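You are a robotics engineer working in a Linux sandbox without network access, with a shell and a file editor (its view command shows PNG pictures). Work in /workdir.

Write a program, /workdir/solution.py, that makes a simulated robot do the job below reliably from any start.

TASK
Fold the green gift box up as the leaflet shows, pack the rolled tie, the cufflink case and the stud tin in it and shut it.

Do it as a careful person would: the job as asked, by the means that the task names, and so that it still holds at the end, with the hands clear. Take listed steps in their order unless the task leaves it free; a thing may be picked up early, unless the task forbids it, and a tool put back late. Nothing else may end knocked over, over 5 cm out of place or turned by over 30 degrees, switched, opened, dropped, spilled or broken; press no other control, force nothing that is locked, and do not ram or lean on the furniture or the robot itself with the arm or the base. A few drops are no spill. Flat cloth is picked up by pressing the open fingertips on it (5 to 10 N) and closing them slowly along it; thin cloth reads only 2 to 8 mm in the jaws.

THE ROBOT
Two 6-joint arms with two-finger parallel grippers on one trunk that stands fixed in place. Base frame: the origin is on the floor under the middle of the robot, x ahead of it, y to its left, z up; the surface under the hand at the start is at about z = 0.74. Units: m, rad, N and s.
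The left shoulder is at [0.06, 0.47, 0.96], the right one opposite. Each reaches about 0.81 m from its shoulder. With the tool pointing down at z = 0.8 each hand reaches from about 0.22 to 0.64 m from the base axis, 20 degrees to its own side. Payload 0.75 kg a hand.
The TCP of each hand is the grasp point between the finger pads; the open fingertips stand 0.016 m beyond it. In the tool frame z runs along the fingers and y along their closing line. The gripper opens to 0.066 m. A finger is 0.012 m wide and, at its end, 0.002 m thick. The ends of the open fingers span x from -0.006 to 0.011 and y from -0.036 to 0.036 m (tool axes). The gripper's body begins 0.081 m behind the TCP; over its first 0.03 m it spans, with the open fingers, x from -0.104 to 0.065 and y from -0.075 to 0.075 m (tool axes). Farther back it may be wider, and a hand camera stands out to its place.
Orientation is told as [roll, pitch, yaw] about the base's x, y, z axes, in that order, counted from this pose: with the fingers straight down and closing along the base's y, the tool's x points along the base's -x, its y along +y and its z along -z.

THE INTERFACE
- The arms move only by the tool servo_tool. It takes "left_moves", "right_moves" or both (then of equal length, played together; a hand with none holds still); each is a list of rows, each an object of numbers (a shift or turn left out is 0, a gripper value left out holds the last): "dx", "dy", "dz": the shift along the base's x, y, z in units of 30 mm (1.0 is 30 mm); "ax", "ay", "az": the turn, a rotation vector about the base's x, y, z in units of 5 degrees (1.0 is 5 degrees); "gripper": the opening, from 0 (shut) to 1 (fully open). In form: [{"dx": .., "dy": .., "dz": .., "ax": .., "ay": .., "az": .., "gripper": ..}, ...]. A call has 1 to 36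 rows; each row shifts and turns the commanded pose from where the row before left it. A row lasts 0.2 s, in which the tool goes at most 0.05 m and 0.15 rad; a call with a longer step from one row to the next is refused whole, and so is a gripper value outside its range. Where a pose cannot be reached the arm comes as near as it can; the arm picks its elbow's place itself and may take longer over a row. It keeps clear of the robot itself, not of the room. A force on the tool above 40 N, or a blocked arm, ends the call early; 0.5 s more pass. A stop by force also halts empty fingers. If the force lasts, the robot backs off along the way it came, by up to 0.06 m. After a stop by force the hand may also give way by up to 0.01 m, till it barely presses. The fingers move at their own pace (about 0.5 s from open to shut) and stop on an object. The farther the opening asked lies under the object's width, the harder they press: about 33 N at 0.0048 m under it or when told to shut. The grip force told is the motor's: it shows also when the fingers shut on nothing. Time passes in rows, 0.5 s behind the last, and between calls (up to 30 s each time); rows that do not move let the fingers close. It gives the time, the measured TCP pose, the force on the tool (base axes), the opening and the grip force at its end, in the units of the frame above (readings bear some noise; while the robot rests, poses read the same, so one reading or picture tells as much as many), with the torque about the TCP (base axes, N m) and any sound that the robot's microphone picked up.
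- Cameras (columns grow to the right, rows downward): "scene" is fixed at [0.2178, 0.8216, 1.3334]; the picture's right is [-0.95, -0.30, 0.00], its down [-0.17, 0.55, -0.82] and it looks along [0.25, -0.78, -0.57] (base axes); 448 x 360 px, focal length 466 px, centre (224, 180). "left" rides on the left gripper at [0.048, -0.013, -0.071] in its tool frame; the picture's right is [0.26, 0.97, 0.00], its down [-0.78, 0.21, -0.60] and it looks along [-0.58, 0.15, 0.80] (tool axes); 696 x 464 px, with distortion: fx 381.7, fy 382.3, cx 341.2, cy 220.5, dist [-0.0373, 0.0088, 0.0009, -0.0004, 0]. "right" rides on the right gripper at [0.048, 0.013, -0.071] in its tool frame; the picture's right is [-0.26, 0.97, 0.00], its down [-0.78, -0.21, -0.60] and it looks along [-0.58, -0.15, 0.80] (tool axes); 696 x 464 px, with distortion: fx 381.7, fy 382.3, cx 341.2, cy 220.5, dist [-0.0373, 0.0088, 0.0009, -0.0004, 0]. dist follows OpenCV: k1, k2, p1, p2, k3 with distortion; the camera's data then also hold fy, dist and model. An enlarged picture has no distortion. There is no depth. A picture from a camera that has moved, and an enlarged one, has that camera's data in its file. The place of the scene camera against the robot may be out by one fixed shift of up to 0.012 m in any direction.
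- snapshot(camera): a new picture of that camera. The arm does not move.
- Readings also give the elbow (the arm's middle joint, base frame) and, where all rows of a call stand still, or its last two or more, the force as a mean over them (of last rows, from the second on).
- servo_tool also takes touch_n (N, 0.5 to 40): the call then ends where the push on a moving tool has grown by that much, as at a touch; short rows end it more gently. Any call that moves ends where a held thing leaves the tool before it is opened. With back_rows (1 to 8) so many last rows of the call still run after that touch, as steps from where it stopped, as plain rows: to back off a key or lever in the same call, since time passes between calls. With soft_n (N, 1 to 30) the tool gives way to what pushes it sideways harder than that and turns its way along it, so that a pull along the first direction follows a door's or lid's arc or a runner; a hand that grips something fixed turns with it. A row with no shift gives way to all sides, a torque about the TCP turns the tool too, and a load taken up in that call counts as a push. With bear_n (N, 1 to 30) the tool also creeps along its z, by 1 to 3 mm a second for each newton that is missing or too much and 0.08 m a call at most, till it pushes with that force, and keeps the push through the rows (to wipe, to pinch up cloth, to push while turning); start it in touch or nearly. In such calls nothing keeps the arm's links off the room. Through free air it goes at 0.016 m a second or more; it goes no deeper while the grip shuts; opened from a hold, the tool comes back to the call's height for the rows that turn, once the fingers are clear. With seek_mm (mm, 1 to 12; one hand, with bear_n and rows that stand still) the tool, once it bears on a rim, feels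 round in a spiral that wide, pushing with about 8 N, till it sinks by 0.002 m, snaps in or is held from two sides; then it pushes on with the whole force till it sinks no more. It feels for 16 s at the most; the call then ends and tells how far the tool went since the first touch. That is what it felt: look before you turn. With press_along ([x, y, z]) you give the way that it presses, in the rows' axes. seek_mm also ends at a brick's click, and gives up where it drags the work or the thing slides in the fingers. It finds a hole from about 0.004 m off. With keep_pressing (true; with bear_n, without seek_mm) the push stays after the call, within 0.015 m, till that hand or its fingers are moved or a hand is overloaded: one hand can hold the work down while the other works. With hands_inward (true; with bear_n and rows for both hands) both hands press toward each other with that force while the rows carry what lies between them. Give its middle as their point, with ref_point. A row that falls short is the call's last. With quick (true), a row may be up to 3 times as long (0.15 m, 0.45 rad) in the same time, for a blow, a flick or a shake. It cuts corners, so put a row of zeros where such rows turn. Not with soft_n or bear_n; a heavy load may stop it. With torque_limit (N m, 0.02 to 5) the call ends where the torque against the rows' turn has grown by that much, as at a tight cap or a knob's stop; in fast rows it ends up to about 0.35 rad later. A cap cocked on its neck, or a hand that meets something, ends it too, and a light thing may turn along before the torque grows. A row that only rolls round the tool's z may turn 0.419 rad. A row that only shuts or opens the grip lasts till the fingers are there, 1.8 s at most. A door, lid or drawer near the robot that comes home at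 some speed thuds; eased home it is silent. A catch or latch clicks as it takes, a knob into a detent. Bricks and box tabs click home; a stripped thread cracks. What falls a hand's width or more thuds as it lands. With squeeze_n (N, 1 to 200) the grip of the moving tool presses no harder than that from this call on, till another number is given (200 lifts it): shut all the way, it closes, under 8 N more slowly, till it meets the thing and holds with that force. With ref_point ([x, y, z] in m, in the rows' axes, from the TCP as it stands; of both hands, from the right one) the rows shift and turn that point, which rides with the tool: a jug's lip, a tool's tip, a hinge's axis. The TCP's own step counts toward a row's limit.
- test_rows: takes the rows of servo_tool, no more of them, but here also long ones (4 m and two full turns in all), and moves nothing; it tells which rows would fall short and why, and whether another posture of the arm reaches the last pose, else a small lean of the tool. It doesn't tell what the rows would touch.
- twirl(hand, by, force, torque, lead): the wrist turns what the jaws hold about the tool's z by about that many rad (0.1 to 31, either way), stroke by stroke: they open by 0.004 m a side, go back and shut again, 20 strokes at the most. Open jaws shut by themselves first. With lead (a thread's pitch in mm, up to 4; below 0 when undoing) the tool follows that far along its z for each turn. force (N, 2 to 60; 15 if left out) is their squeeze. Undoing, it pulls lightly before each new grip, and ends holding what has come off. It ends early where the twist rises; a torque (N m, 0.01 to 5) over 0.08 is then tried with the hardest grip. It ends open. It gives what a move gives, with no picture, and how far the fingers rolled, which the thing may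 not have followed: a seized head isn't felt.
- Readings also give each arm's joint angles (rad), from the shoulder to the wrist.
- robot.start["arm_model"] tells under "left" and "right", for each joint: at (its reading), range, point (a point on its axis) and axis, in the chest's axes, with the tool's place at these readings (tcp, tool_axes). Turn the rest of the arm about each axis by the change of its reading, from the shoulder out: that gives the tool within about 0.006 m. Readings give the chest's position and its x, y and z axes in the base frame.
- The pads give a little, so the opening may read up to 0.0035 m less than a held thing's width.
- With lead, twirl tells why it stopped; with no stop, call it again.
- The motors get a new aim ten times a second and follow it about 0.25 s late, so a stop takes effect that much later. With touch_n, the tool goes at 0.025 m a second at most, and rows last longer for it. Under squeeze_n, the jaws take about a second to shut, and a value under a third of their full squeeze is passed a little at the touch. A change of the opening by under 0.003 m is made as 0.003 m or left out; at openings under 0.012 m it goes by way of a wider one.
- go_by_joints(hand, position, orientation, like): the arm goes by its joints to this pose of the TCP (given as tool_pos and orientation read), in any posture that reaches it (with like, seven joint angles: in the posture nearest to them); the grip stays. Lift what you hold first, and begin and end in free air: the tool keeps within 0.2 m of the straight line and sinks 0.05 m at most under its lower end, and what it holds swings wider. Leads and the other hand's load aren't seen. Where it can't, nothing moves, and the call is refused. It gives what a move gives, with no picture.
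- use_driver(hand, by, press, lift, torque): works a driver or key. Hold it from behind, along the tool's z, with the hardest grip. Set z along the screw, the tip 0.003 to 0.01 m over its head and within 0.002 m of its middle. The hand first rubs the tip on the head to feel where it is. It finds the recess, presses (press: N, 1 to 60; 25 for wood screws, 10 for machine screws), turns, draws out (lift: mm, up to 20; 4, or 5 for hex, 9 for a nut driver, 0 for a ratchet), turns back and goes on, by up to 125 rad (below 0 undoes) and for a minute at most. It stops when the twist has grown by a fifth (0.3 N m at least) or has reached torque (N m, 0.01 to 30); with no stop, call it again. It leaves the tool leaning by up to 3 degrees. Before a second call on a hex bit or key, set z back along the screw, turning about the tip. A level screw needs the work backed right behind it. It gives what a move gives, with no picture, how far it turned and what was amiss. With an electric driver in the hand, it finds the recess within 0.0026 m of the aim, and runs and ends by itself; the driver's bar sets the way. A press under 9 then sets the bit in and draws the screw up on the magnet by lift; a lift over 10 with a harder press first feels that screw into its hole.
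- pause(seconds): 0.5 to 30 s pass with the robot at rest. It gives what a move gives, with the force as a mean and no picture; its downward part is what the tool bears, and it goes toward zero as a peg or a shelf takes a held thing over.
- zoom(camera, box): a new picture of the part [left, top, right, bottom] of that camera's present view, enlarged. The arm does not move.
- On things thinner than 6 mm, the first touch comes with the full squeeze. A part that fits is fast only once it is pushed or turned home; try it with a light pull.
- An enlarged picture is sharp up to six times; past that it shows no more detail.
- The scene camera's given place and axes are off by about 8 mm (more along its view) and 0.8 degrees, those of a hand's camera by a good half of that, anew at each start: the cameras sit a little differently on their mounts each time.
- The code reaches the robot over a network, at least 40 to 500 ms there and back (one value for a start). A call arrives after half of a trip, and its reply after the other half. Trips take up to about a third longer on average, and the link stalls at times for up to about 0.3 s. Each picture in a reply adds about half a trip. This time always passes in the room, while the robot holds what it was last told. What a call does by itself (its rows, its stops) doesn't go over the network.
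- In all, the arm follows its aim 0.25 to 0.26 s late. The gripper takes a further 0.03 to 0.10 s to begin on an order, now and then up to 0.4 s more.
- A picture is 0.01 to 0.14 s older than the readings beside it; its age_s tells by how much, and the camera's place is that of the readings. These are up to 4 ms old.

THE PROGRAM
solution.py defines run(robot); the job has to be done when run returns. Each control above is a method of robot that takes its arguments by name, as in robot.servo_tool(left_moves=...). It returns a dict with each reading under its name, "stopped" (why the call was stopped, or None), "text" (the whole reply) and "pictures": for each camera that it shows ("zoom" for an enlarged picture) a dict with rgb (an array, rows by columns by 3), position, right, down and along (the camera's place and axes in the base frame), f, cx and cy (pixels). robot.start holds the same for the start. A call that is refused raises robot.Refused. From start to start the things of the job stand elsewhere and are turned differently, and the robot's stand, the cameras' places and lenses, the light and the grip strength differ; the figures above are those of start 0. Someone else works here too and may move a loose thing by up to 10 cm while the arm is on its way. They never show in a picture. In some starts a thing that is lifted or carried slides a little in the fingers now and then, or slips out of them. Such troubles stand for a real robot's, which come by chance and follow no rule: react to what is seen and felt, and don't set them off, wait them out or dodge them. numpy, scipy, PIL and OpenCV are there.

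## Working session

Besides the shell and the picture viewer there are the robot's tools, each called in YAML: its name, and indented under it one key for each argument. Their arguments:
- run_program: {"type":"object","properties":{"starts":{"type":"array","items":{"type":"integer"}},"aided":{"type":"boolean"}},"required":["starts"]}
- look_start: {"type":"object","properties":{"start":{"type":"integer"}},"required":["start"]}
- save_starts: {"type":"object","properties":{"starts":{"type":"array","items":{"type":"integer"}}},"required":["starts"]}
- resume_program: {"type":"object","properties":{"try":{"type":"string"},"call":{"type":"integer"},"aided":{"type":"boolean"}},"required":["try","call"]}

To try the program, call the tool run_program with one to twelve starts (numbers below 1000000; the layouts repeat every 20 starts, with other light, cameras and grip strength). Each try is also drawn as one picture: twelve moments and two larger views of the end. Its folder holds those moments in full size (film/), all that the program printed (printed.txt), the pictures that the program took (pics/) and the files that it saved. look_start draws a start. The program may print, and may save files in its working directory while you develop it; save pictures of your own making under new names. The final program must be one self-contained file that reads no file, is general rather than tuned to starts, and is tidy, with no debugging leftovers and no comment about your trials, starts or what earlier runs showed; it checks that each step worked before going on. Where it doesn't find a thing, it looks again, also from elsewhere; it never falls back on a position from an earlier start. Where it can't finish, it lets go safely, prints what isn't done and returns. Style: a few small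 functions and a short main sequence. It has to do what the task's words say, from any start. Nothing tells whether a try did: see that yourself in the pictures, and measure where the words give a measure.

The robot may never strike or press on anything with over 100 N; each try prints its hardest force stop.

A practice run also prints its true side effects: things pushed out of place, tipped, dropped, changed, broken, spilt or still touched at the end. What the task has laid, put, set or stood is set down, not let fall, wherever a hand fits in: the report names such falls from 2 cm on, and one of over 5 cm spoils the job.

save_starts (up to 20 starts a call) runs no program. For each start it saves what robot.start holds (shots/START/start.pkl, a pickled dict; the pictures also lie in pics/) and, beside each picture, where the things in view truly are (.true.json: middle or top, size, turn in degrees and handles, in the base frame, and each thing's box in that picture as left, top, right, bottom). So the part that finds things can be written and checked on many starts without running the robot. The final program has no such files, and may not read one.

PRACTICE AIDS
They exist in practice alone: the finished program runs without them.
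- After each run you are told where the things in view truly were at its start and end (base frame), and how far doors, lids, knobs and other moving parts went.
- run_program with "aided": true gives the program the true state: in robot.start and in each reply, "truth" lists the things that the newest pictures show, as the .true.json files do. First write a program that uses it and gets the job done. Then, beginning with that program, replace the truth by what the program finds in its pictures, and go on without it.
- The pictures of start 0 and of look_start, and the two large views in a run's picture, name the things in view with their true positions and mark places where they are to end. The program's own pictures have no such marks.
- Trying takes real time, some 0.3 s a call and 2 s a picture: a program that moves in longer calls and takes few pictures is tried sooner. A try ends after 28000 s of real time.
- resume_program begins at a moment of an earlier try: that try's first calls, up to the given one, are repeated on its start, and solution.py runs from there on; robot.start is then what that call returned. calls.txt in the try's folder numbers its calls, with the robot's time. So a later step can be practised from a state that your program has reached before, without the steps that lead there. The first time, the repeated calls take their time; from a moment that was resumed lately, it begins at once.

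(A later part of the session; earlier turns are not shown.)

```bash
cd /workdir; ls dev dev/src; wc -l dev/src/*.py
```

```text
dev:
__pycache__
brief.py
build.py
bundle.py
card.py
clear.py
e1.py
e2.py
e3.py
e4.py
e5.py
e6.py
ed.py
fake.py
final.py
fold.py
fold3.py
fold4.py
fold5.py
fold6.py
geo1.py
harness.py
job.py
kerr.py
kin.py
lay.py
lib0.py
mk.py
mont.py
motion.py
off.py
pnp.py
pnp011.pkl
poses005.pkl
rect.py
rect2.py
show.sh
src
src_071
src_072
src_073
src_076
src_077
st.py
stiff.py
t1.py
t10.py
t11.py
t12.py
t13.py
t14.py
t15.py
t16.py
t2.py
t3.py
t4.py
t5.py
t6.py
t7.py
t8.py
t9.py
tl.py
top.py
trail.py
trail2.py
trail3.py
trail4.py
trail5.py
true_poses.npy
xp.py

dev/src:
a_head.py
b_arms.py
c_card.py
d_sight.py
e_things.py
f_job.py
g_things.py
h_creases.py
i_walls.py
j_lid.py
z_main.py
   53 dev/src/a_head.py
  170 dev/src/b_arms.py
   99 dev/src/c_card.py
  193 dev/src/d_sight.py
   50 dev/src/e_things.py
  163 dev/src/f_job.py
  131 dev/src/g_things.py
  195 dev/src/h_creases.py
  140 dev/src/i_walls.py
  124 dev/src/j_lid.py
   18 dev/src/z_main.py
 1336 total
```

```bash
cd /workdir; cat dev/src/a_head.py dev/src/b_arms.py
```

```text
"""Folds the gift box as its leaflet shows, packs the three things and shuts the lid.

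Lengths are in mm, angles in degrees unless they are joint angles. The box's own frame has its origin under the
middle of the floor panel, u along the front wall and v toward the lid; '+' and '-' name the sides by their u.
"""
from collections import namedtuple
from contextlib import suppress

import cv2
import numpy as np
from scipy.spatial.transform import Rotation

X, Y, UP = np.eye(3)
TABLE = 740.0
THICK = 3.0
OPEN = 66.0
TIP = 16.0


class Trouble(Exception):
    pass


def unit(vector):
    return np.asarray(vector, float) / np.linalg.norm(vector)


def turn(vector):
    x, y, z = vector
    angle = (x * x + y * y + z * z) ** 0.5 + 1e-12
    K = np.array([[0, -z, y], [z, 0, -x], [-y, x, 0]]) / angle
    return np.eye(3) + np.sin(angle) * K + (1 - np.cos(angle)) * K @ K


def turn_of(R):
    return Rotation.from_matrix(R).as_rotvec()


def about(axis, angle):
    return turn(axis * np.radians(angle))


def sin(angle):
    return np.sin(np.radians(angle))


def cos(angle):
    return np.cos(np.radians(angle))


def bearing(a, b):
    """The turn about the upright that takes the direction a to b."""
    return np.degrees(np.arctan2(a[0] * b[1] - a[1] * b[0], a[0] * b[0] + a[1] * b[1]))
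# ---------------------------------------------------------------- the arms

LIVE = [0, 1, 3, 4, 5, 6]
TRAIL = np.radians([0.2, 1.0, 0.5, 0.3, 0.28, 0.28])
STIFFNESS = np.array([158.0, 200.0, 320.0, 63.0, 110.0, 30.0])
DOWN = np.diag([-1.0, 1.0, -1.0])
EXACT = np.zeros(11)


def hand(closing, way=Y, lean=0):
    """The tool's axes with the fingers pointing down and closing along a level line, then leant toward way."""
    return about(np.cross(UP, way), lean) @ np.c_[np.cross(UP, closing), closing, -UP]


def tips(R, point, opening, finger=0):
    """The waypoint that puts one fingertip (finger -1 or 1), or the middle between the two, at a point."""
    return R, point - R @ [0, finger * opening / 2, TIP], opening


class Arm:
    def __init__(self, side, start):
        model, chest = start['arm_model'][side], np.array(start['chest position'])
        self.side, self.sign = side, 1 if side == 'left' else -1
        self.home, self.range = np.array(model['at'])[LIVE], np.array(model['range'])[LIVE]
        self.points = (np.array(model['point'])[LIVE] + chest) * 1000
        self.axes = np.array(model['axis'])[LIVE] / np.linalg.norm(np.array(model['axis'])[LIVE], axis=1)[:, None]
        self.tool = Rotation.from_matrix(np.array(model['tool_axes']).T).as_matrix(), (np.array(model['tcp']) + chest) * 1000
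        self.errors = EXACT
        self.read(start)
        self.grip = OPEN
        self.let_be()

    def let_be(self):
        self.goal, self.aim, self.sense, self.load = self.q, self.q, np.zeros(6), np.zeros(6)

    def chain(self, q, errors=EXACT):
        """The tool's pose and the joints' points and axes; errors are the joints' offsets, the base's tilt and its shift."""
        R, points, axes = turn([*errors[6:8], 0]), [], []
        t = self.points[1] - R @ self.points[1] + errors[8:]
        for point, axis, angle in zip(self.points, self.axes, q + errors[:6] - self.home):
            points.append(R @ point + t)
            axes.append(R @ axis)
            Q = turn(axis * angle)
            R, t = R @ Q, t + R @ (point - Q @ point)
        return R @ self.tool[0], R @ self.tool[1] + t, np.array(points), np.array(axes)

    def inverse(self, R, p, q, errors=EXACT):
        for _ in range(40):
            Rq, pq, points, axes = self.chain(q, errors)
            miss = np.r_[(p - pq) / 200, turn_of(R @ Rq.T)]
            if np.abs(miss).max() < 1e-4:
                break
            J = np.c_[np.cross(axes, pq - points) / 200, axes].T
            step = np.linalg.solve(J.T @ J + 1e-4 * np.eye(6), J.T @ miss)
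            q = np.clip(q + step / max(1, np.abs(step).max() / 0.4), *self.range.T)
        return q, np.abs(miss).max() < 1e-3

    def read(self, reply):
        R = Rotation.from_euler('xyz', reply[self.side + '_orientation']).as_matrix() @ DOWN
        self.q = self.inverse(R, 1000 * np.array(reply[self.side + '_tool_pos']), np.array(reply[self.side + '_joint angles'])[LIVE])[0]
        self.width = 1000 * reply[self.side + '_gripper_width']
        self.force = np.linalg.norm(reply[self.side + '_wrist_force'])

    def pose(self, q=None):
        return self.chain(self.q if q is None else q, self.errors)[:2]

    def solve(self, R, p, seed):
        q, reached = self.inverse(R, p, seed, self.errors)
        return q if reached else None

    def posture(self, R, p, elbow=32):
        """Joint angles for a pose, whichever way round the wrist has to roll; None where it is out of reach.
        The elbow stays bent, since a stretched arm reads its own friction as a great force."""
        for roll in (0, 2.5, -2.5):
            q = self.solve(R, p, np.r_[self.home[:5], roll])
            if q is not None:
                return q if q[2] > np.radians(elbow) else None

    def inward(self, p):
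        return unit((self.points[1] - p) * [1, 1, 0])

    def reaches(self, first, *others):
        """Whether the arm can take up a waypoint and go on from there through others."""
        q = self.posture(*first[:2])
        for R, p, _ in others:
            q = None if q is None else self.solve(R, p, q)
        return q is not None

    def near(self, R, p):
        """The point, drawn toward the shoulder as far as the arm needs."""
        for back in range(0, 250, 10):
            if self.posture(R, p + self.inward(p) * back, elbow=38) is not None:
                return p + self.inward(p) * back
        raise Trouble('a pose is out of reach')


class Rig:
    def __init__(self, robot):
        self.robot = robot
        self.left, self.right = self.arms = [Arm(side, robot.start) for side in ('left', 'right')]
        self.clicks = 0

    def play(self, arm, joints, grips, loads=None, **options):
        """Runs through joint waypoints, leading each joint by what its load and its friction take."""
        rows, before, last = [], arm.q, arm.chain(arm.aim)[:2]
        turned, loads = arm.goal + arm.load, np.zeros_like(joints) if loads is None else loads
        for arm.goal, arm.grip, arm.load in zip(joints, grips, loads):
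            q = arm.goal + arm.load
            moved = np.abs(q - turned) > 0.002
            arm.sense, turned = np.where(moved, np.sign(q - turned), arm.sense), np.where(moved, q, turned)
            arm.aim = q + TRAIL * arm.sense
            R, p = arm.chain(arm.aim)[:2]
            step = np.r_[(p - last[1]) / 30, np.degrees(turn_of(R @ last[0].T)) / 5]
            parts = int(max(np.linalg.norm(step[:3]) / 1.6, np.linalg.norm(step[3:]) / 1.65)) + 1
            rows += [dict(zip(('dx', 'dy', 'dz', 'ax', 'ay', 'az', 'gripper'), map(float, (*step / parts, np.clip(arm.grip / OPEN, 0, 1)))))] * parts
            last = R, p
        for i in range(0, len(rows), 36):
            reply = self.robot.servo_tool(**{arm.side + '_moves': rows[i:i + 36]}, **options)
            self.clicks += reply['text'].count('click')
            stop = reply['stopped'] or ('the arm fell short' if 'out of reach' in reply['text'] else '')
            for each in self.arms:
                each.read(reply)
                if stop:
                    each.let_be()
            if 'left the tool' in stop and min(grips) > 0:  # card that the jaws only straddle
                k = min(np.abs(np.array(joints) - arm.q).max(1).argmin() + 1, len(joints) - 1)
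                return self.play(arm, joints[k:], grips[k:], loads[k:], **options)
            if 'fell short' in stop and np.linalg.norm(arm.pose()[1] - arm.pose(joints[-1])[1]) < 25:
                return
            if stop:
                raise Trouble(stop)
        if np.abs(arm.aim - arm.q).max() > 0.3:
            arm.aim = arm.inverse(*last, arm.q)[0]
            arm.goal = arm.aim - TRAIL * arm.sense - arm.load
        elif not arm.load.any():
            arm.aim = np.where((arm.q - before) * arm.sense > 0.006, arm.q + TRAIL * arm.sense, arm.aim)
            arm.goal = arm.aim - TRAIL * arm.sense

    def follow(self, arm, path, pace=8, push=np.zeros(3), finger=0, **options):
        """Moves the tool along straight lines through (R, p, opening) waypoints, pace mm a row,
        bearing with the force push (N) on the fingertips."""
        joints, grips, loads = [arm.goal], [arm.grip], [arm.load]
        for R, p, grip in path:
            (R0, p0), grip0, load0 = arm.pose(joints[-1]), grips[-1], loads[-1]
            end = arm.solve(R, p, joints[-1])
            if end is None:
                raise Trouble('a pose is out of reach')
            _, _, points, axes = arm.chain(end, arm.errors)
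            load = np.cross(axes, p + R @ [0, finger * OPEN / 2, TIP] - points) @ push / 1000 / STIFFNESS
            spin = turn_of(R @ R0.T)
            n = int(max(max(np.linalg.norm(p - p0), 100 * np.linalg.norm(spin), abs(grip - grip0) / 2) / pace, np.abs(load - load0).max() / 0.006)) + 1
            for k in np.arange(1, n + 1) / n:
                joints.append(arm.inverse(turn(spin * k) @ R0, p0 + (p - p0) * k, joints[-1], arm.errors)[0])
                grips.append(grip0 + (grip - grip0) * k)
                loads.append(load0 + (load - load0) * k)
        self.play(arm, joints[1:], grips[1:], loads[1:], **options)

    def clasp(self, arm, grip, rows=4, **options):
        self.play(arm, [arm.goal] * rows, [grip] * rows, [arm.load] * rows, **options)

    def ease(self, arm):
        """Leaves a push to the joints' friction, so that the motors bear only the push itself."""
        arm.sense = np.zeros(6)
        self.clasp(arm, arm.grip, rows=1)

    def swing(self, arm, R, p, grip):
        """Moves by the joints through free air, to a pose or as near to it as the arm reaches."""
        q = arm.posture(R, arm.near(R, p))
        n = int(np.abs(q - arm.goal).max() / 0.07) + 1
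        self.play(arm, np.linspace(arm.goal, q, n + 1)[1:], [grip] * n)
```

```bash
cd /workdir; cat dev/src/i_walls.py
```

```text
# ---------------------------------------------------------------- the ears and the front wall

MIDWAY = 345, 5, 0


def turn_ear(job, name):
    """Straddles an ear loosely and turns the wrist round its crease, while the other hand holds the box."""
    side, end = 1 if '+' in name else -1, 1 if 'back' in name else -1
    bring(job, MIDWAY if side > 0 else (384, 35, 3), slack=2)
    arm, start = job.left if end > 0 else job.right, max(job.box[name], 0)

    def astride(angle, opening=5, outward=0, z=31):
        along = np.array([-side * sin(angle), end * cos(angle), 0])
        return tips(hand(np.cross(along, UP) * side), along * 36 + (side * (91.5 + outward), end * 78.3, z), opening)

    job.expect({PANELS[name][0]: job.box[PANELS[name][0]], name: 78})
    job.approach(arm, astride(start, 62, 14) if start < 20 else astride(start, 44, 7))
    pin(job, job.other(arm), 0, -160 if end > 0 else 180)
    job.work(arm, astride(start), pace=6)
    job.work(arm, *[astride(angle) for angle in np.linspace(start, 158, 12)[1:]], pace=12)
    job.work(arm, astride(140, 10), astride(110, 14), astride(80, 24), astride(80, 24, z=65), pace=12)
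    job.look()


def fold_ears(job):
    for name in 'back ear-', 'front ear-', 'back ear+', 'front ear+':
        job.persist(f'turn the {name} in', lambda: job.box[name] > 62, lambda: turn_ear(job, name))


def frontward(angle):
    """The direction of a panel of the front that has been turned up by an angle."""
    return UP * sin(angle) - Y * cos(angle)


FRONT_CREASE = np.array([0, -81.5, 1.5])


def lift_front(job):
    """Sweeps the whole front strip up by its edge."""
    loosen(job, 'front', MIDWAY)
    bring(job, MIDWAY, slack=2)
    arm, rest = job.right, job.box['front'] + job.box['top'] / 2

    def pad(angle, lean=3, beyond=0):
        return tips(hand(Y, -Y, lean), (0, -82.5 - beyond - 101.7 * cos(angle), max(0, 101.7 * sin(angle) - 10)), OPEN, -1)

    job.expect({'front': 41, 'top': 5})
    job.approach(arm, pad(rest, beyond=8))
    pin(job, job.left, 0, 60, lean=35)
    job.work(arm, pad(rest), pace=2, push=Y * 10, finger=-1)
    job.work(arm, *[pad(angle) for angle in np.linspace(rest, 45, 4)[1:]], pace=4, push=Y * 10 + UP * 2, finger=-1)
    job.work(arm, pad(60, 7), pad(75, 11), pad(95, 15), pace=5, push=Y * 3, finger=-1)
    job.work(arm, pad(60, 25), pad(57, 32, 37), pace=9)
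    job.loose.discard('front')
    job.look()


def break_top(job):
    """Straddles the inner wall and turns it against the front wall, which breaks in the wall top's crease."""
    arm, front, slope = job.right, job.box['front'] + 5, job.box['front'] + job.box['top'] + 8

    def astride(front, slope, opening=5, back=0):
        return tips(hand(Y, -Y, 90 - slope), FRONT_CREASE + 48.2 * frontward(front) + (4 + back) * frontward(slope), opening)

    job.expect({'front': 22, 'top': 40, 'inner': 1})
    job.approach(arm, astride(front, slope, 60, 60))
    pin(job, job.left, 0, 60, lean=35)
    job.work(arm, astride(front, slope, 50), astride(front, slope), pace=7)
    for angles in (22, 88), (12, 110):
        job.work(arm, astride(*angles), pace=6, push=-UP * 6)
    job.work(arm, astride(22, 74), astride(24, 69, 30), astride(24, 69, 40, 60))
    job.look()


def on_inner_wall(front, top, inner, front_torque=0, top_torque=0):
    """The waypoint at which the leading finger bears on the inner wall, and its push for these torques (N m)."""
    first = FRONT_CREASE + 48.2 * frontward(front)
    second = first + 6.8 * frontward(front + top)
    point = second + 33 * frontward(front + top + inner) + 1.5 * frontward(front + top + inner - 90)
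    levers = [np.cross(point - hinge, X)[1:] / 1000 for hinge in (FRONT_CREASE, first if top < 95 else second)]
    opening = np.clip(point[1] + 90, 12, 60) if top + inner > 100 else 56
    return tips(hand(Y), point, opening, 1), np.r_[0, np.linalg.solve(levers, [front_torque, top_torque])]


LOCKED = {'front': 89.5, 'top': 80, 'inner': 99, 'front ear-': 90, 'front ear+': 90}
RAISING = [(50, 45, 2, 0.1, 0.05), (68, 49, 3, 0.17, 0.08), (82, 53, 4, 0.2, 0.1)]
CATCHING = [(83, 66, 6, 0.2, 0.18), (85, 81, 8, 0.2, 0.27)]
TUCKING = [(87, 92, 12, 0.2, 0.3), (90, 97, 22, 0.2, 0.42), (90, 97, 35, 0.2, 0.38), (90, 95, 50, 0.2, 0.33), (90, 95, 68, 0.2, 0.28)]


def squeeze_home(job):
    """Pinches the inner wall against the front wall. The pads' friction holds its tabs down on the floor, so the hand rocks."""
    arm = job.right
    astride = lambda lean, z=12: tips(hand(Y, -Y, lean), (0, -78, z), 0)
    for force in 14, 20, 26, 32, 32, 32, 32, 32:
        job.work(arm, astride(-7), squeeze_n=force)
        job.work(arm, astride(4), astride(0), pace=3)
        if arm.width < 11.5:
            break
    else:
        raise Trouble('the inner wall does not go home')
    for force in 12, 6, 3:
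        job.clasp(arm, 0, squeeze_n=force)
    job.work(arm, astride(0, 8), pace=2, push=-UP * 15)
    job.work(arm, astride(0, 9))
    job.clasp(arm, 30, squeeze_n=30)


def lock_front(job):
    """Rolls the wall top and the inner wall over the ears, squeezes them home and presses the tabs into their slots."""
    arm, box, clicks = job.right, job.box, job.clicks
    job.expect({**LOCKED, 'side-': 88, 'side+': 88}, {'front': 45, 'top': 55, 'inner': 20})
    if box['front'] < 80:
        (R, p, opening), _ = on_inner_wall(box['front'], box['top'], box['inner'])
        job.approach(arm, (R, p - Y * 16, opening))
        pin(job, job.left, 0, 60, lean=35)
        for station in RAISING + CATCHING + RAISING[-1:] + CATCHING + TUCKING:
            waypoint, push = on_inner_wall(*station)
            job.work(arm, waypoint, pace=4, push=push)
        job.clasp(arm, 0, squeeze_n=8)
        job.work(arm, tips(hand(Y), (0, -77, 13), 0), pace=4)
    else:
        job.approach(arm, tips(hand(Y), (0, -77, 13), 40))
    squeeze_home(job)
    for u in 0, -48, 48:
        if u == 0 or job.clicks < clicks + 2:
            job.approach(arm, tips(hand(Y), (u, -77.5, 58), 0))
            job.land(arm, tips(hand(Y), (u, -77, 52), 0), 23, squeeze_n=10)
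    job.look()
    if box['front'] > 80 and job.clicks > clicks:
        for name, angle in LOCKED.items():
            box[name] = angle
        box.fixed |= set(LOCKED)


def fold_front(job):
    box = job.box
    job.persist('raise the front wall', lambda: box['front'] + box['top'] > 30, lambda: lift_front(job))
    job.persist('bend the wall top', lambda: box['top'] > 34, lambda: break_top(job))
    job.persist('lock the inner wall', lambda: 'front' in box.fixed, lambda: lock_front(job), tries=3)
```

```bash
cd /workdir; cat dev/src/f_job.py dev/src/g_things.py dev/src/z_main.py
```

```text
# ---------------------------------------------------------------- moving about and looking

CAMERA = np.array([48, -13, -71])
SIGHTLINE = unit([-0.385, 0.1, 0.95])
CALIBRATION_VIEWS = [(240, 300, 1080, -10), (300, 60, 1080, 40), (440, 70, 1040, -110),
                     (420, 230, 1100, -140), (370, 300, 1000, -90), (270, 170, 1130, -60)]


class Job(Rig):
    def __init__(self, robot):
        super().__init__(robot)
        self.box = Sight(self.arms)
        self.places = {}
        self.loose = set()
        self.outcomes = ()

    def other(self, arm):
        return self.left if arm is self.right else self.right

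    def in_base(self, waypoint):
        return self.box.axes @ waypoint[0], self.box.at(*waypoint[1]), waypoint[2]

    def work(self, arm, *path, push=np.zeros(3), **options):
        """As follow, with the waypoints and the push in the box's frame."""
        self.follow(arm, [self.in_base(waypoint) for waypoint in path], push=self.box.axes @ push, **options)

    def land(self, arm, waypoint, force, most=33, finger=0, **options):
        """Feels for the surface and bears on it with a force, or with less where the arm would read more than most;
        gives the waypoint at which it touches, and the push."""
        R, p, grip = waypoint
        self.work(arm, (R, p - UP * 2, grip), pace=2, push=-UP * 2, finger=finger, **options)
        touching = R, np.r_[p[:2], arm.pose()[1][2] - TABLE], grip
        self.work(arm, touching, push=-UP * force * 0.6, finger=finger)
        push = -UP * np.clip(force * 0.6 + most - arm.force, force * 0.4, force)
        self.work(arm, touching, push=push, finger=finger)
        return touching, push

    def headroom(self):
        return TABLE + max(130, 60 + self.box.rim()[:, 2].max())

    def rise(self, arm):
        """Takes any push off, then lifts the hand clear of the box."""
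        R, p = arm.pose()
        if arm.load.any():
            self.play(arm, np.linspace(arm.goal + arm.load, arm.q, 6)[1:], [arm.grip] * 5)
        if p[2] < self.headroom() - 15:
            heights = min(p[2] + 45, self.headroom()), self.headroom()
            self.follow(arm, [(R, arm.near(R, np.r_[p[:2], z]), arm.grip) for z in heights], pace=14)

    def reach(self, arm, R, p, grip):
        """Comes to a pose from above, with the other hand out of the way if it hovers there."""
        hover = self.other(arm).pose()[1]
        if hover[2] > TABLE + 230 and np.hypot(*(hover - p)[:2]) < 220:
            self.stand_aside(self.other(arm))
        self.rise(arm)
        self.swing(arm, R, np.r_[p[:2], max(self.headroom(), p[2])], grip)
        self.follow(arm, [(R, p, grip)], pace=15)

    def approach(self, arm, waypoint):
        self.reach(arm, *self.in_base(waypoint))

    def stand_aside(self, arm):
        self.rise(arm)
        self.swing(arm, DOWN, np.array([300, 400 * arm.sign, 1020]), arm.grip)

    def aim(self, arm, place, spin, target=None):
        """Takes the hand's camera to a place, with the hand upright or turned so as to have a target in free view."""
        mirror = np.array([1, arm.sign, 1])
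        R = about(UP, spin) @ DOWN
        if target is not None:
            now, wanted = R @ (SIGHTLINE * mirror), unit(target - place)
            R = turn(unit(np.cross(now, wanted)) * np.arccos(now @ wanted)) @ R
        self.rise(arm)
        self.swing(arm, R, place - R @ (CAMERA * mirror), OPEN)

    def photo(self, arm):
        self.clasp(arm, arm.grip, rows=1)
        return Photo(self.robot.snapshot(camera=arm.side)['pictures'][arm.side], arm)

    def watch(self):
        """Takes both hands away, one to either end of the box, and a picture from each."""
        x, y, _ = self.box.at(0, 0, 0)
        for arm in sorted(self.arms, key=lambda arm: arm.load.any()):
            self.rise(arm)
        ahead, aside, spin = (-10, 400, 85) if 'front' in self.box.fixed else (50, 260, 70)
        self.aim(self.left, np.array([np.clip(x, 320, 380) + ahead, np.clip(y + aside, 260, 400), 1130]), -100)
        self.aim(self.right, np.array([np.clip(x, 320, 400) - 88, np.clip(y, -80, 55) - 165, 1130]), spin)
        return [self.photo(arm) for arm in self.arms]

    def expect(self, *outcomes):
        """Notes the crease angles that the coming step is likely to leave."""
        self.outcomes = outcomes

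    def interpret(self, photos, spans):
        """Fits the box to the pictures, as the last step may have left it and as it was before; gives the best fit."""
        box, before, guesses = self.box, self.box.state, []
        for outcome in *self.outcomes, {}:
            box.state = before.copy()
            for name, angle in outcome.items():
                box[name] = angle
            box.locate(photos, spans)
            box.fit(photos, (16, 10, 6))
            for name in [name for name in NAMES if any(name in outcome for outcome in self.outcomes)] * 2:
                box.search(photos, name)
            share = np.mean(box.fit(photos, (8, 5, 3, 3)))
            guesses.append((box.evidence(photos), share, box.state))
        box.state = before
        return max(guesses, key=lambda guess: guess[0])

    def look(self):
        """Measures where the box is and how its creases stand, searching farther round where it does not show well."""
        for _ in range(2):
            photos, guesses = self.watch(), []
            for spans in (0, 0, 0), (120, 120, 24), (260, 260, 60):
                guesses.append(self.interpret(photos, spans))
                if guesses[-1][1] > 0.72:
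                    break
            _, share, self.box.state = max(guesses, key=lambda guess: guess[0])
            if share > 0.5:
                self.outcomes = ()
                return share
        raise Trouble('the box was lost from sight')

    def calibrate(self):
        """Measures the errors of the arms and of their cameras on the flat blank, seen from many sides."""
        box, pictures = self.box, self.robot.start['pictures']
        photos = [Photo(pictures[arm.side], arm) for arm in self.arms]
        box.state[POSE] = 400, 100, 0
        box.locate(photos + [Photo(pictures['scene'])], (200, 260, 60))
        for _ in range(3):
            for arm in self.arms:
                self.stand_aside(self.other(arm))
                shift = (box.at(0, 50, 0)[1] - 50) / 2
                for x, y, z, spin in CALIBRATION_VIEWS:
                    self.aim(arm, np.array([x, y * arm.sign + shift, z]), spin * arm.sign, box.at(0, 50 + 50 * arm.sign, 0))
                    photos.append(self.photo(arm))
            before = box.state, box.doubt
            if min(box.fit(photos, (50, 40, 25, 15, 8, 4, 3, 3), calibrate=True)[-12:]) > 0.5:
                return photos
            (box.state, box.doubt), photos = before, []
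            box.locate(self.watch(), (200, 260, 60))
        raise Trouble('the flat box was not found')

    def back_off(self):
        """After a move that went wrong: lets go and takes the hands away, the upper one first."""
        for arm in sorted(self.arms, key=lambda arm: -arm.pose()[1][2]) * 2:
            with suppress(Trouble, self.robot.Refused):
                self.clasp(arm, min(OPEN, arm.width + 16) if arm.width > 1.5 else 0)
                self.stand_aside(arm)

    def persist(self, what, done, attempt, tries=5):
        """Repeats an attempt, which ends with a look, till the pictures show it done."""
        for _ in range(tries):
            if done():
                return
            try:
                attempt()
            except (Trouble, self.robot.Refused) as trouble:
                print(f'{what}: {trouble}')
                self.back_off()
                self.look()
        if not done():
            raise Trouble(f'could not {what}')
# ---------------------------------------------------------------- handling the things

SURVEY = [(330, -250), (540, -240), (330, -30), (540, -20), (400, 200)]
PARKING = [np.array([x, -290, TABLE]) for x in range(320, 551, 10)]
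RELAY = [np.array([x, 50, TABLE + THICK]) for x in range(300, 411, 10)]


def note_things(job, photos, least=0.68):
    """Notes where the things show in the pictures; gives those that do."""
    seen = []
    for thing in THINGS:
        fit, foot, yaw = max((find_thing(thing, photo, job.box.camera(photo)) for photo in photos), key=lambda found: found[0])
        if fit > least:
            job.places[thing.name] = foot, yaw
            seen.append(thing)
    return seen


def stretch(job, point):
    return np.hypot(*(point - job.right.points[1])[:2])


def peer(job, x, y):
    """A picture of a spot of the table from close above."""
    arm, target = job.right, np.array([x, y, TABLE])
    way = -arm.inward(target)
    back = max(90, stretch(job, target) - 500)
    job.aim(arm, target - way * back + UP * 280, bearing(X, way), target)
    return job.photo(arm)


def spot(job, thing):
    """Where a thing is, seen from close above: first where it last was, then all over the table."""
    job.stand_aside(job.left)
    last = [job.places[thing.name][0][:2]] if thing.name in job.places else []
    for target in last + SURVEY:
        for _ in range(3):
            if thing not in note_things(job, [peer(job, *target)]):
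                break
            aimed, target = target, job.places[thing.name][0][:2]
            if np.linalg.norm(target - aimed) < 35:
                return job.places[thing.name]
    raise Trouble(f'the {thing.name} was not found')


def room(job, thing, point):
    """How far a point is from the other things and from the box's walls."""
    rim = job.box.rim()
    walls = rim[rim[:, 2] > 30] - job.box.axes.T @ (point - job.box.at(0, 0, 0))
    return min([np.hypot(*(point - job.places[other.name][0])[:2]) - np.hypot(*other.outline[0])
                for other in THINGS if other is not thing and other.name in job.places] + [np.hypot(*walls.T[:2]).min(initial=999)])


def grasps(job, arm, thing, leaning):
    """The hand's axes for taking a thing, the most upright and least crowded first."""
    foot, yaw = job.places[thing.name]
    inward, found = arm.inward(foot), []
    turns = [(yaw + 90 + askew + flip, askew) for askew in (0, -12, 12, -24, 24) for flip in (0, 180)]
    for heading, askew in turns if thing is CASE else [(heading, 0) for heading in range(0, 360, 15)]:
        closing = about(UP, heading) @ X
        behind = np.cross(UP, closing)
        crowded = max(0, 22 - min(room(job, thing, foot + closing * 40 * side) for side in (-1, 1)))
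        for lean, tilt in [(lean, tilt) for lean in (0, 15, 25, 35, 47, -20, -35) for tilt in (0, 10)] if leaning else [(0, 0)]:
            R = about(behind, -tilt * np.sign(closing @ inward)) @ hand(closing, behind, lean)
            cramped = max(0, 230 + min(30, 45 * abs(closing[0])) + 70 * R[0, 2] - foot[0])  # by the robot's own stand
            cost = abs(askew) / 20 + abs(lean) / 25 + tilt / 4 + crowded / 3 + cramped / 4 - behind @ inward / 4
            found.append((cost, R, behind @ inward))
    return [R for _, R, facing in sorted(found, key=lambda grasp: grasp[0]) if facing > -0.3]


def plan_move(job, arm, thing, goal, closing, height, leaning):
    """Waypoints from a thing to a goal, low but for the last part, that leave the jaws closing along a line;
    None where the arm has no such way."""
    foot = job.places[thing.name][0]
    there, here = arm.inward(goal), arm.inward(foot)
    freed = foot + (here * 15 if foot[0] > 300 else X * 25) * leaning
    before = goal + (foot - goal) * (min(1, 200 / np.linalg.norm(foot - goal)) if height > 45 else 0.5)
    for R in grasps(job, arm, thing, leaning):
        spin = bearing(R[:, 0], here) + bearing(here, there) + (bearing(there, closing) + 180) % 180 - 90
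        path = [tips(about(UP, spin * share) @ R, point + UP * (z + 7), 0) for point, z, share in (
            (foot, 0, 0), (foot, 12, 0), (freed, 42, 0), (before, 42, 0.5), (before, height, 0.7), (goal, height, 1), (goal, 0, 1))]
        if arm.reaches(*path):
            return path


def move_thing(job, arm, thing, path):
    """Picks a thing up, carries it along a path and sets it down; where the way is barred it puts it back."""
    R, p, _ = path[0]
    job.stand_aside(job.other(arm))
    job.reach(arm, R, p - R[:, 2] * 50, OPEN)
    job.follow(arm, [(R, p, OPEN)], pace=6)
    if arm.pose()[1][2] > p[2] + 9:
        raise Trouble(f'the fingers met something above the {thing.name}')
    job.clasp(arm, 0, squeeze_n=12)
    if abs(arm.width - thing.width) > 9:
        raise Trouble(f'the jaws missed the {thing.name}')
    try:
        job.follow(arm, path[1:-1], pace=12)
    except Trouble:
        if arm.width > 15:
            job.follow(arm, [(R, np.r_[path[2][1][:2], max(path[2][1][2], arm.pose()[1][2])], 0), path[0]])
        raise
    job.follow(arm, path[-1:], pace=6, push=-UP * 2)
    job.clasp(arm, min(OPEN, thing.width + 12))
    job.places[thing.name] = path[-1][1] + path[-1][0][:, 2] * TIP - UP * 7, 0
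    job.rise(arm)


def is_parked(job, thing):
    return job.places[thing.name][0][1] < -260 and stretch(job, job.places[thing.name][0]) < 560


def park(job, thing):
    """Sets a thing down out of the folding's way, where the upright right hand can fetch it;
    one that lies too far over for that hand is first brought nearer by the left."""
    spot(job, thing)
    for arm, places in (job.right, PARKING), (job.left, RELAY):
        goal = max(places, key=lambda place: min(room(job, thing, place), 62) + place[0] / 100)
        path = plan_move(job, arm, thing, goal, Y, 42, leaning=True)
        if path:
            move_thing(job, arm, thing, path)
            return spot(job, thing)
    raise Trouble(f'the {thing.name} is out of reach')


def clear_the_table(job):
    for thing in THINGS:
        if thing.name not in job.places:
            spot(job, thing)
    for thing in sorted(THINGS, key=lambda thing: -stretch(job, job.places[thing.name][0])):
        job.persist(f'set the {thing.name} aside', lambda: is_parked(job, thing), lambda: park(job, thing))
# ---------------------------------------------------------------- the job

def run(robot):
    job = Job(robot)
    try:
        note_things(job, job.calibrate(), least=0.6)
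        clear_the_table(job)
        job.look()
        for crease in SIDES:
            bend(job, crease)
        fold_ears(job)
        fold_front(job)
        fold_back(job)
        pack(job)
        shut(job)
    except (Trouble, robot.Refused) as trouble:
        print(f'The job is not finished: {trouble}')
        job.back_off()
```

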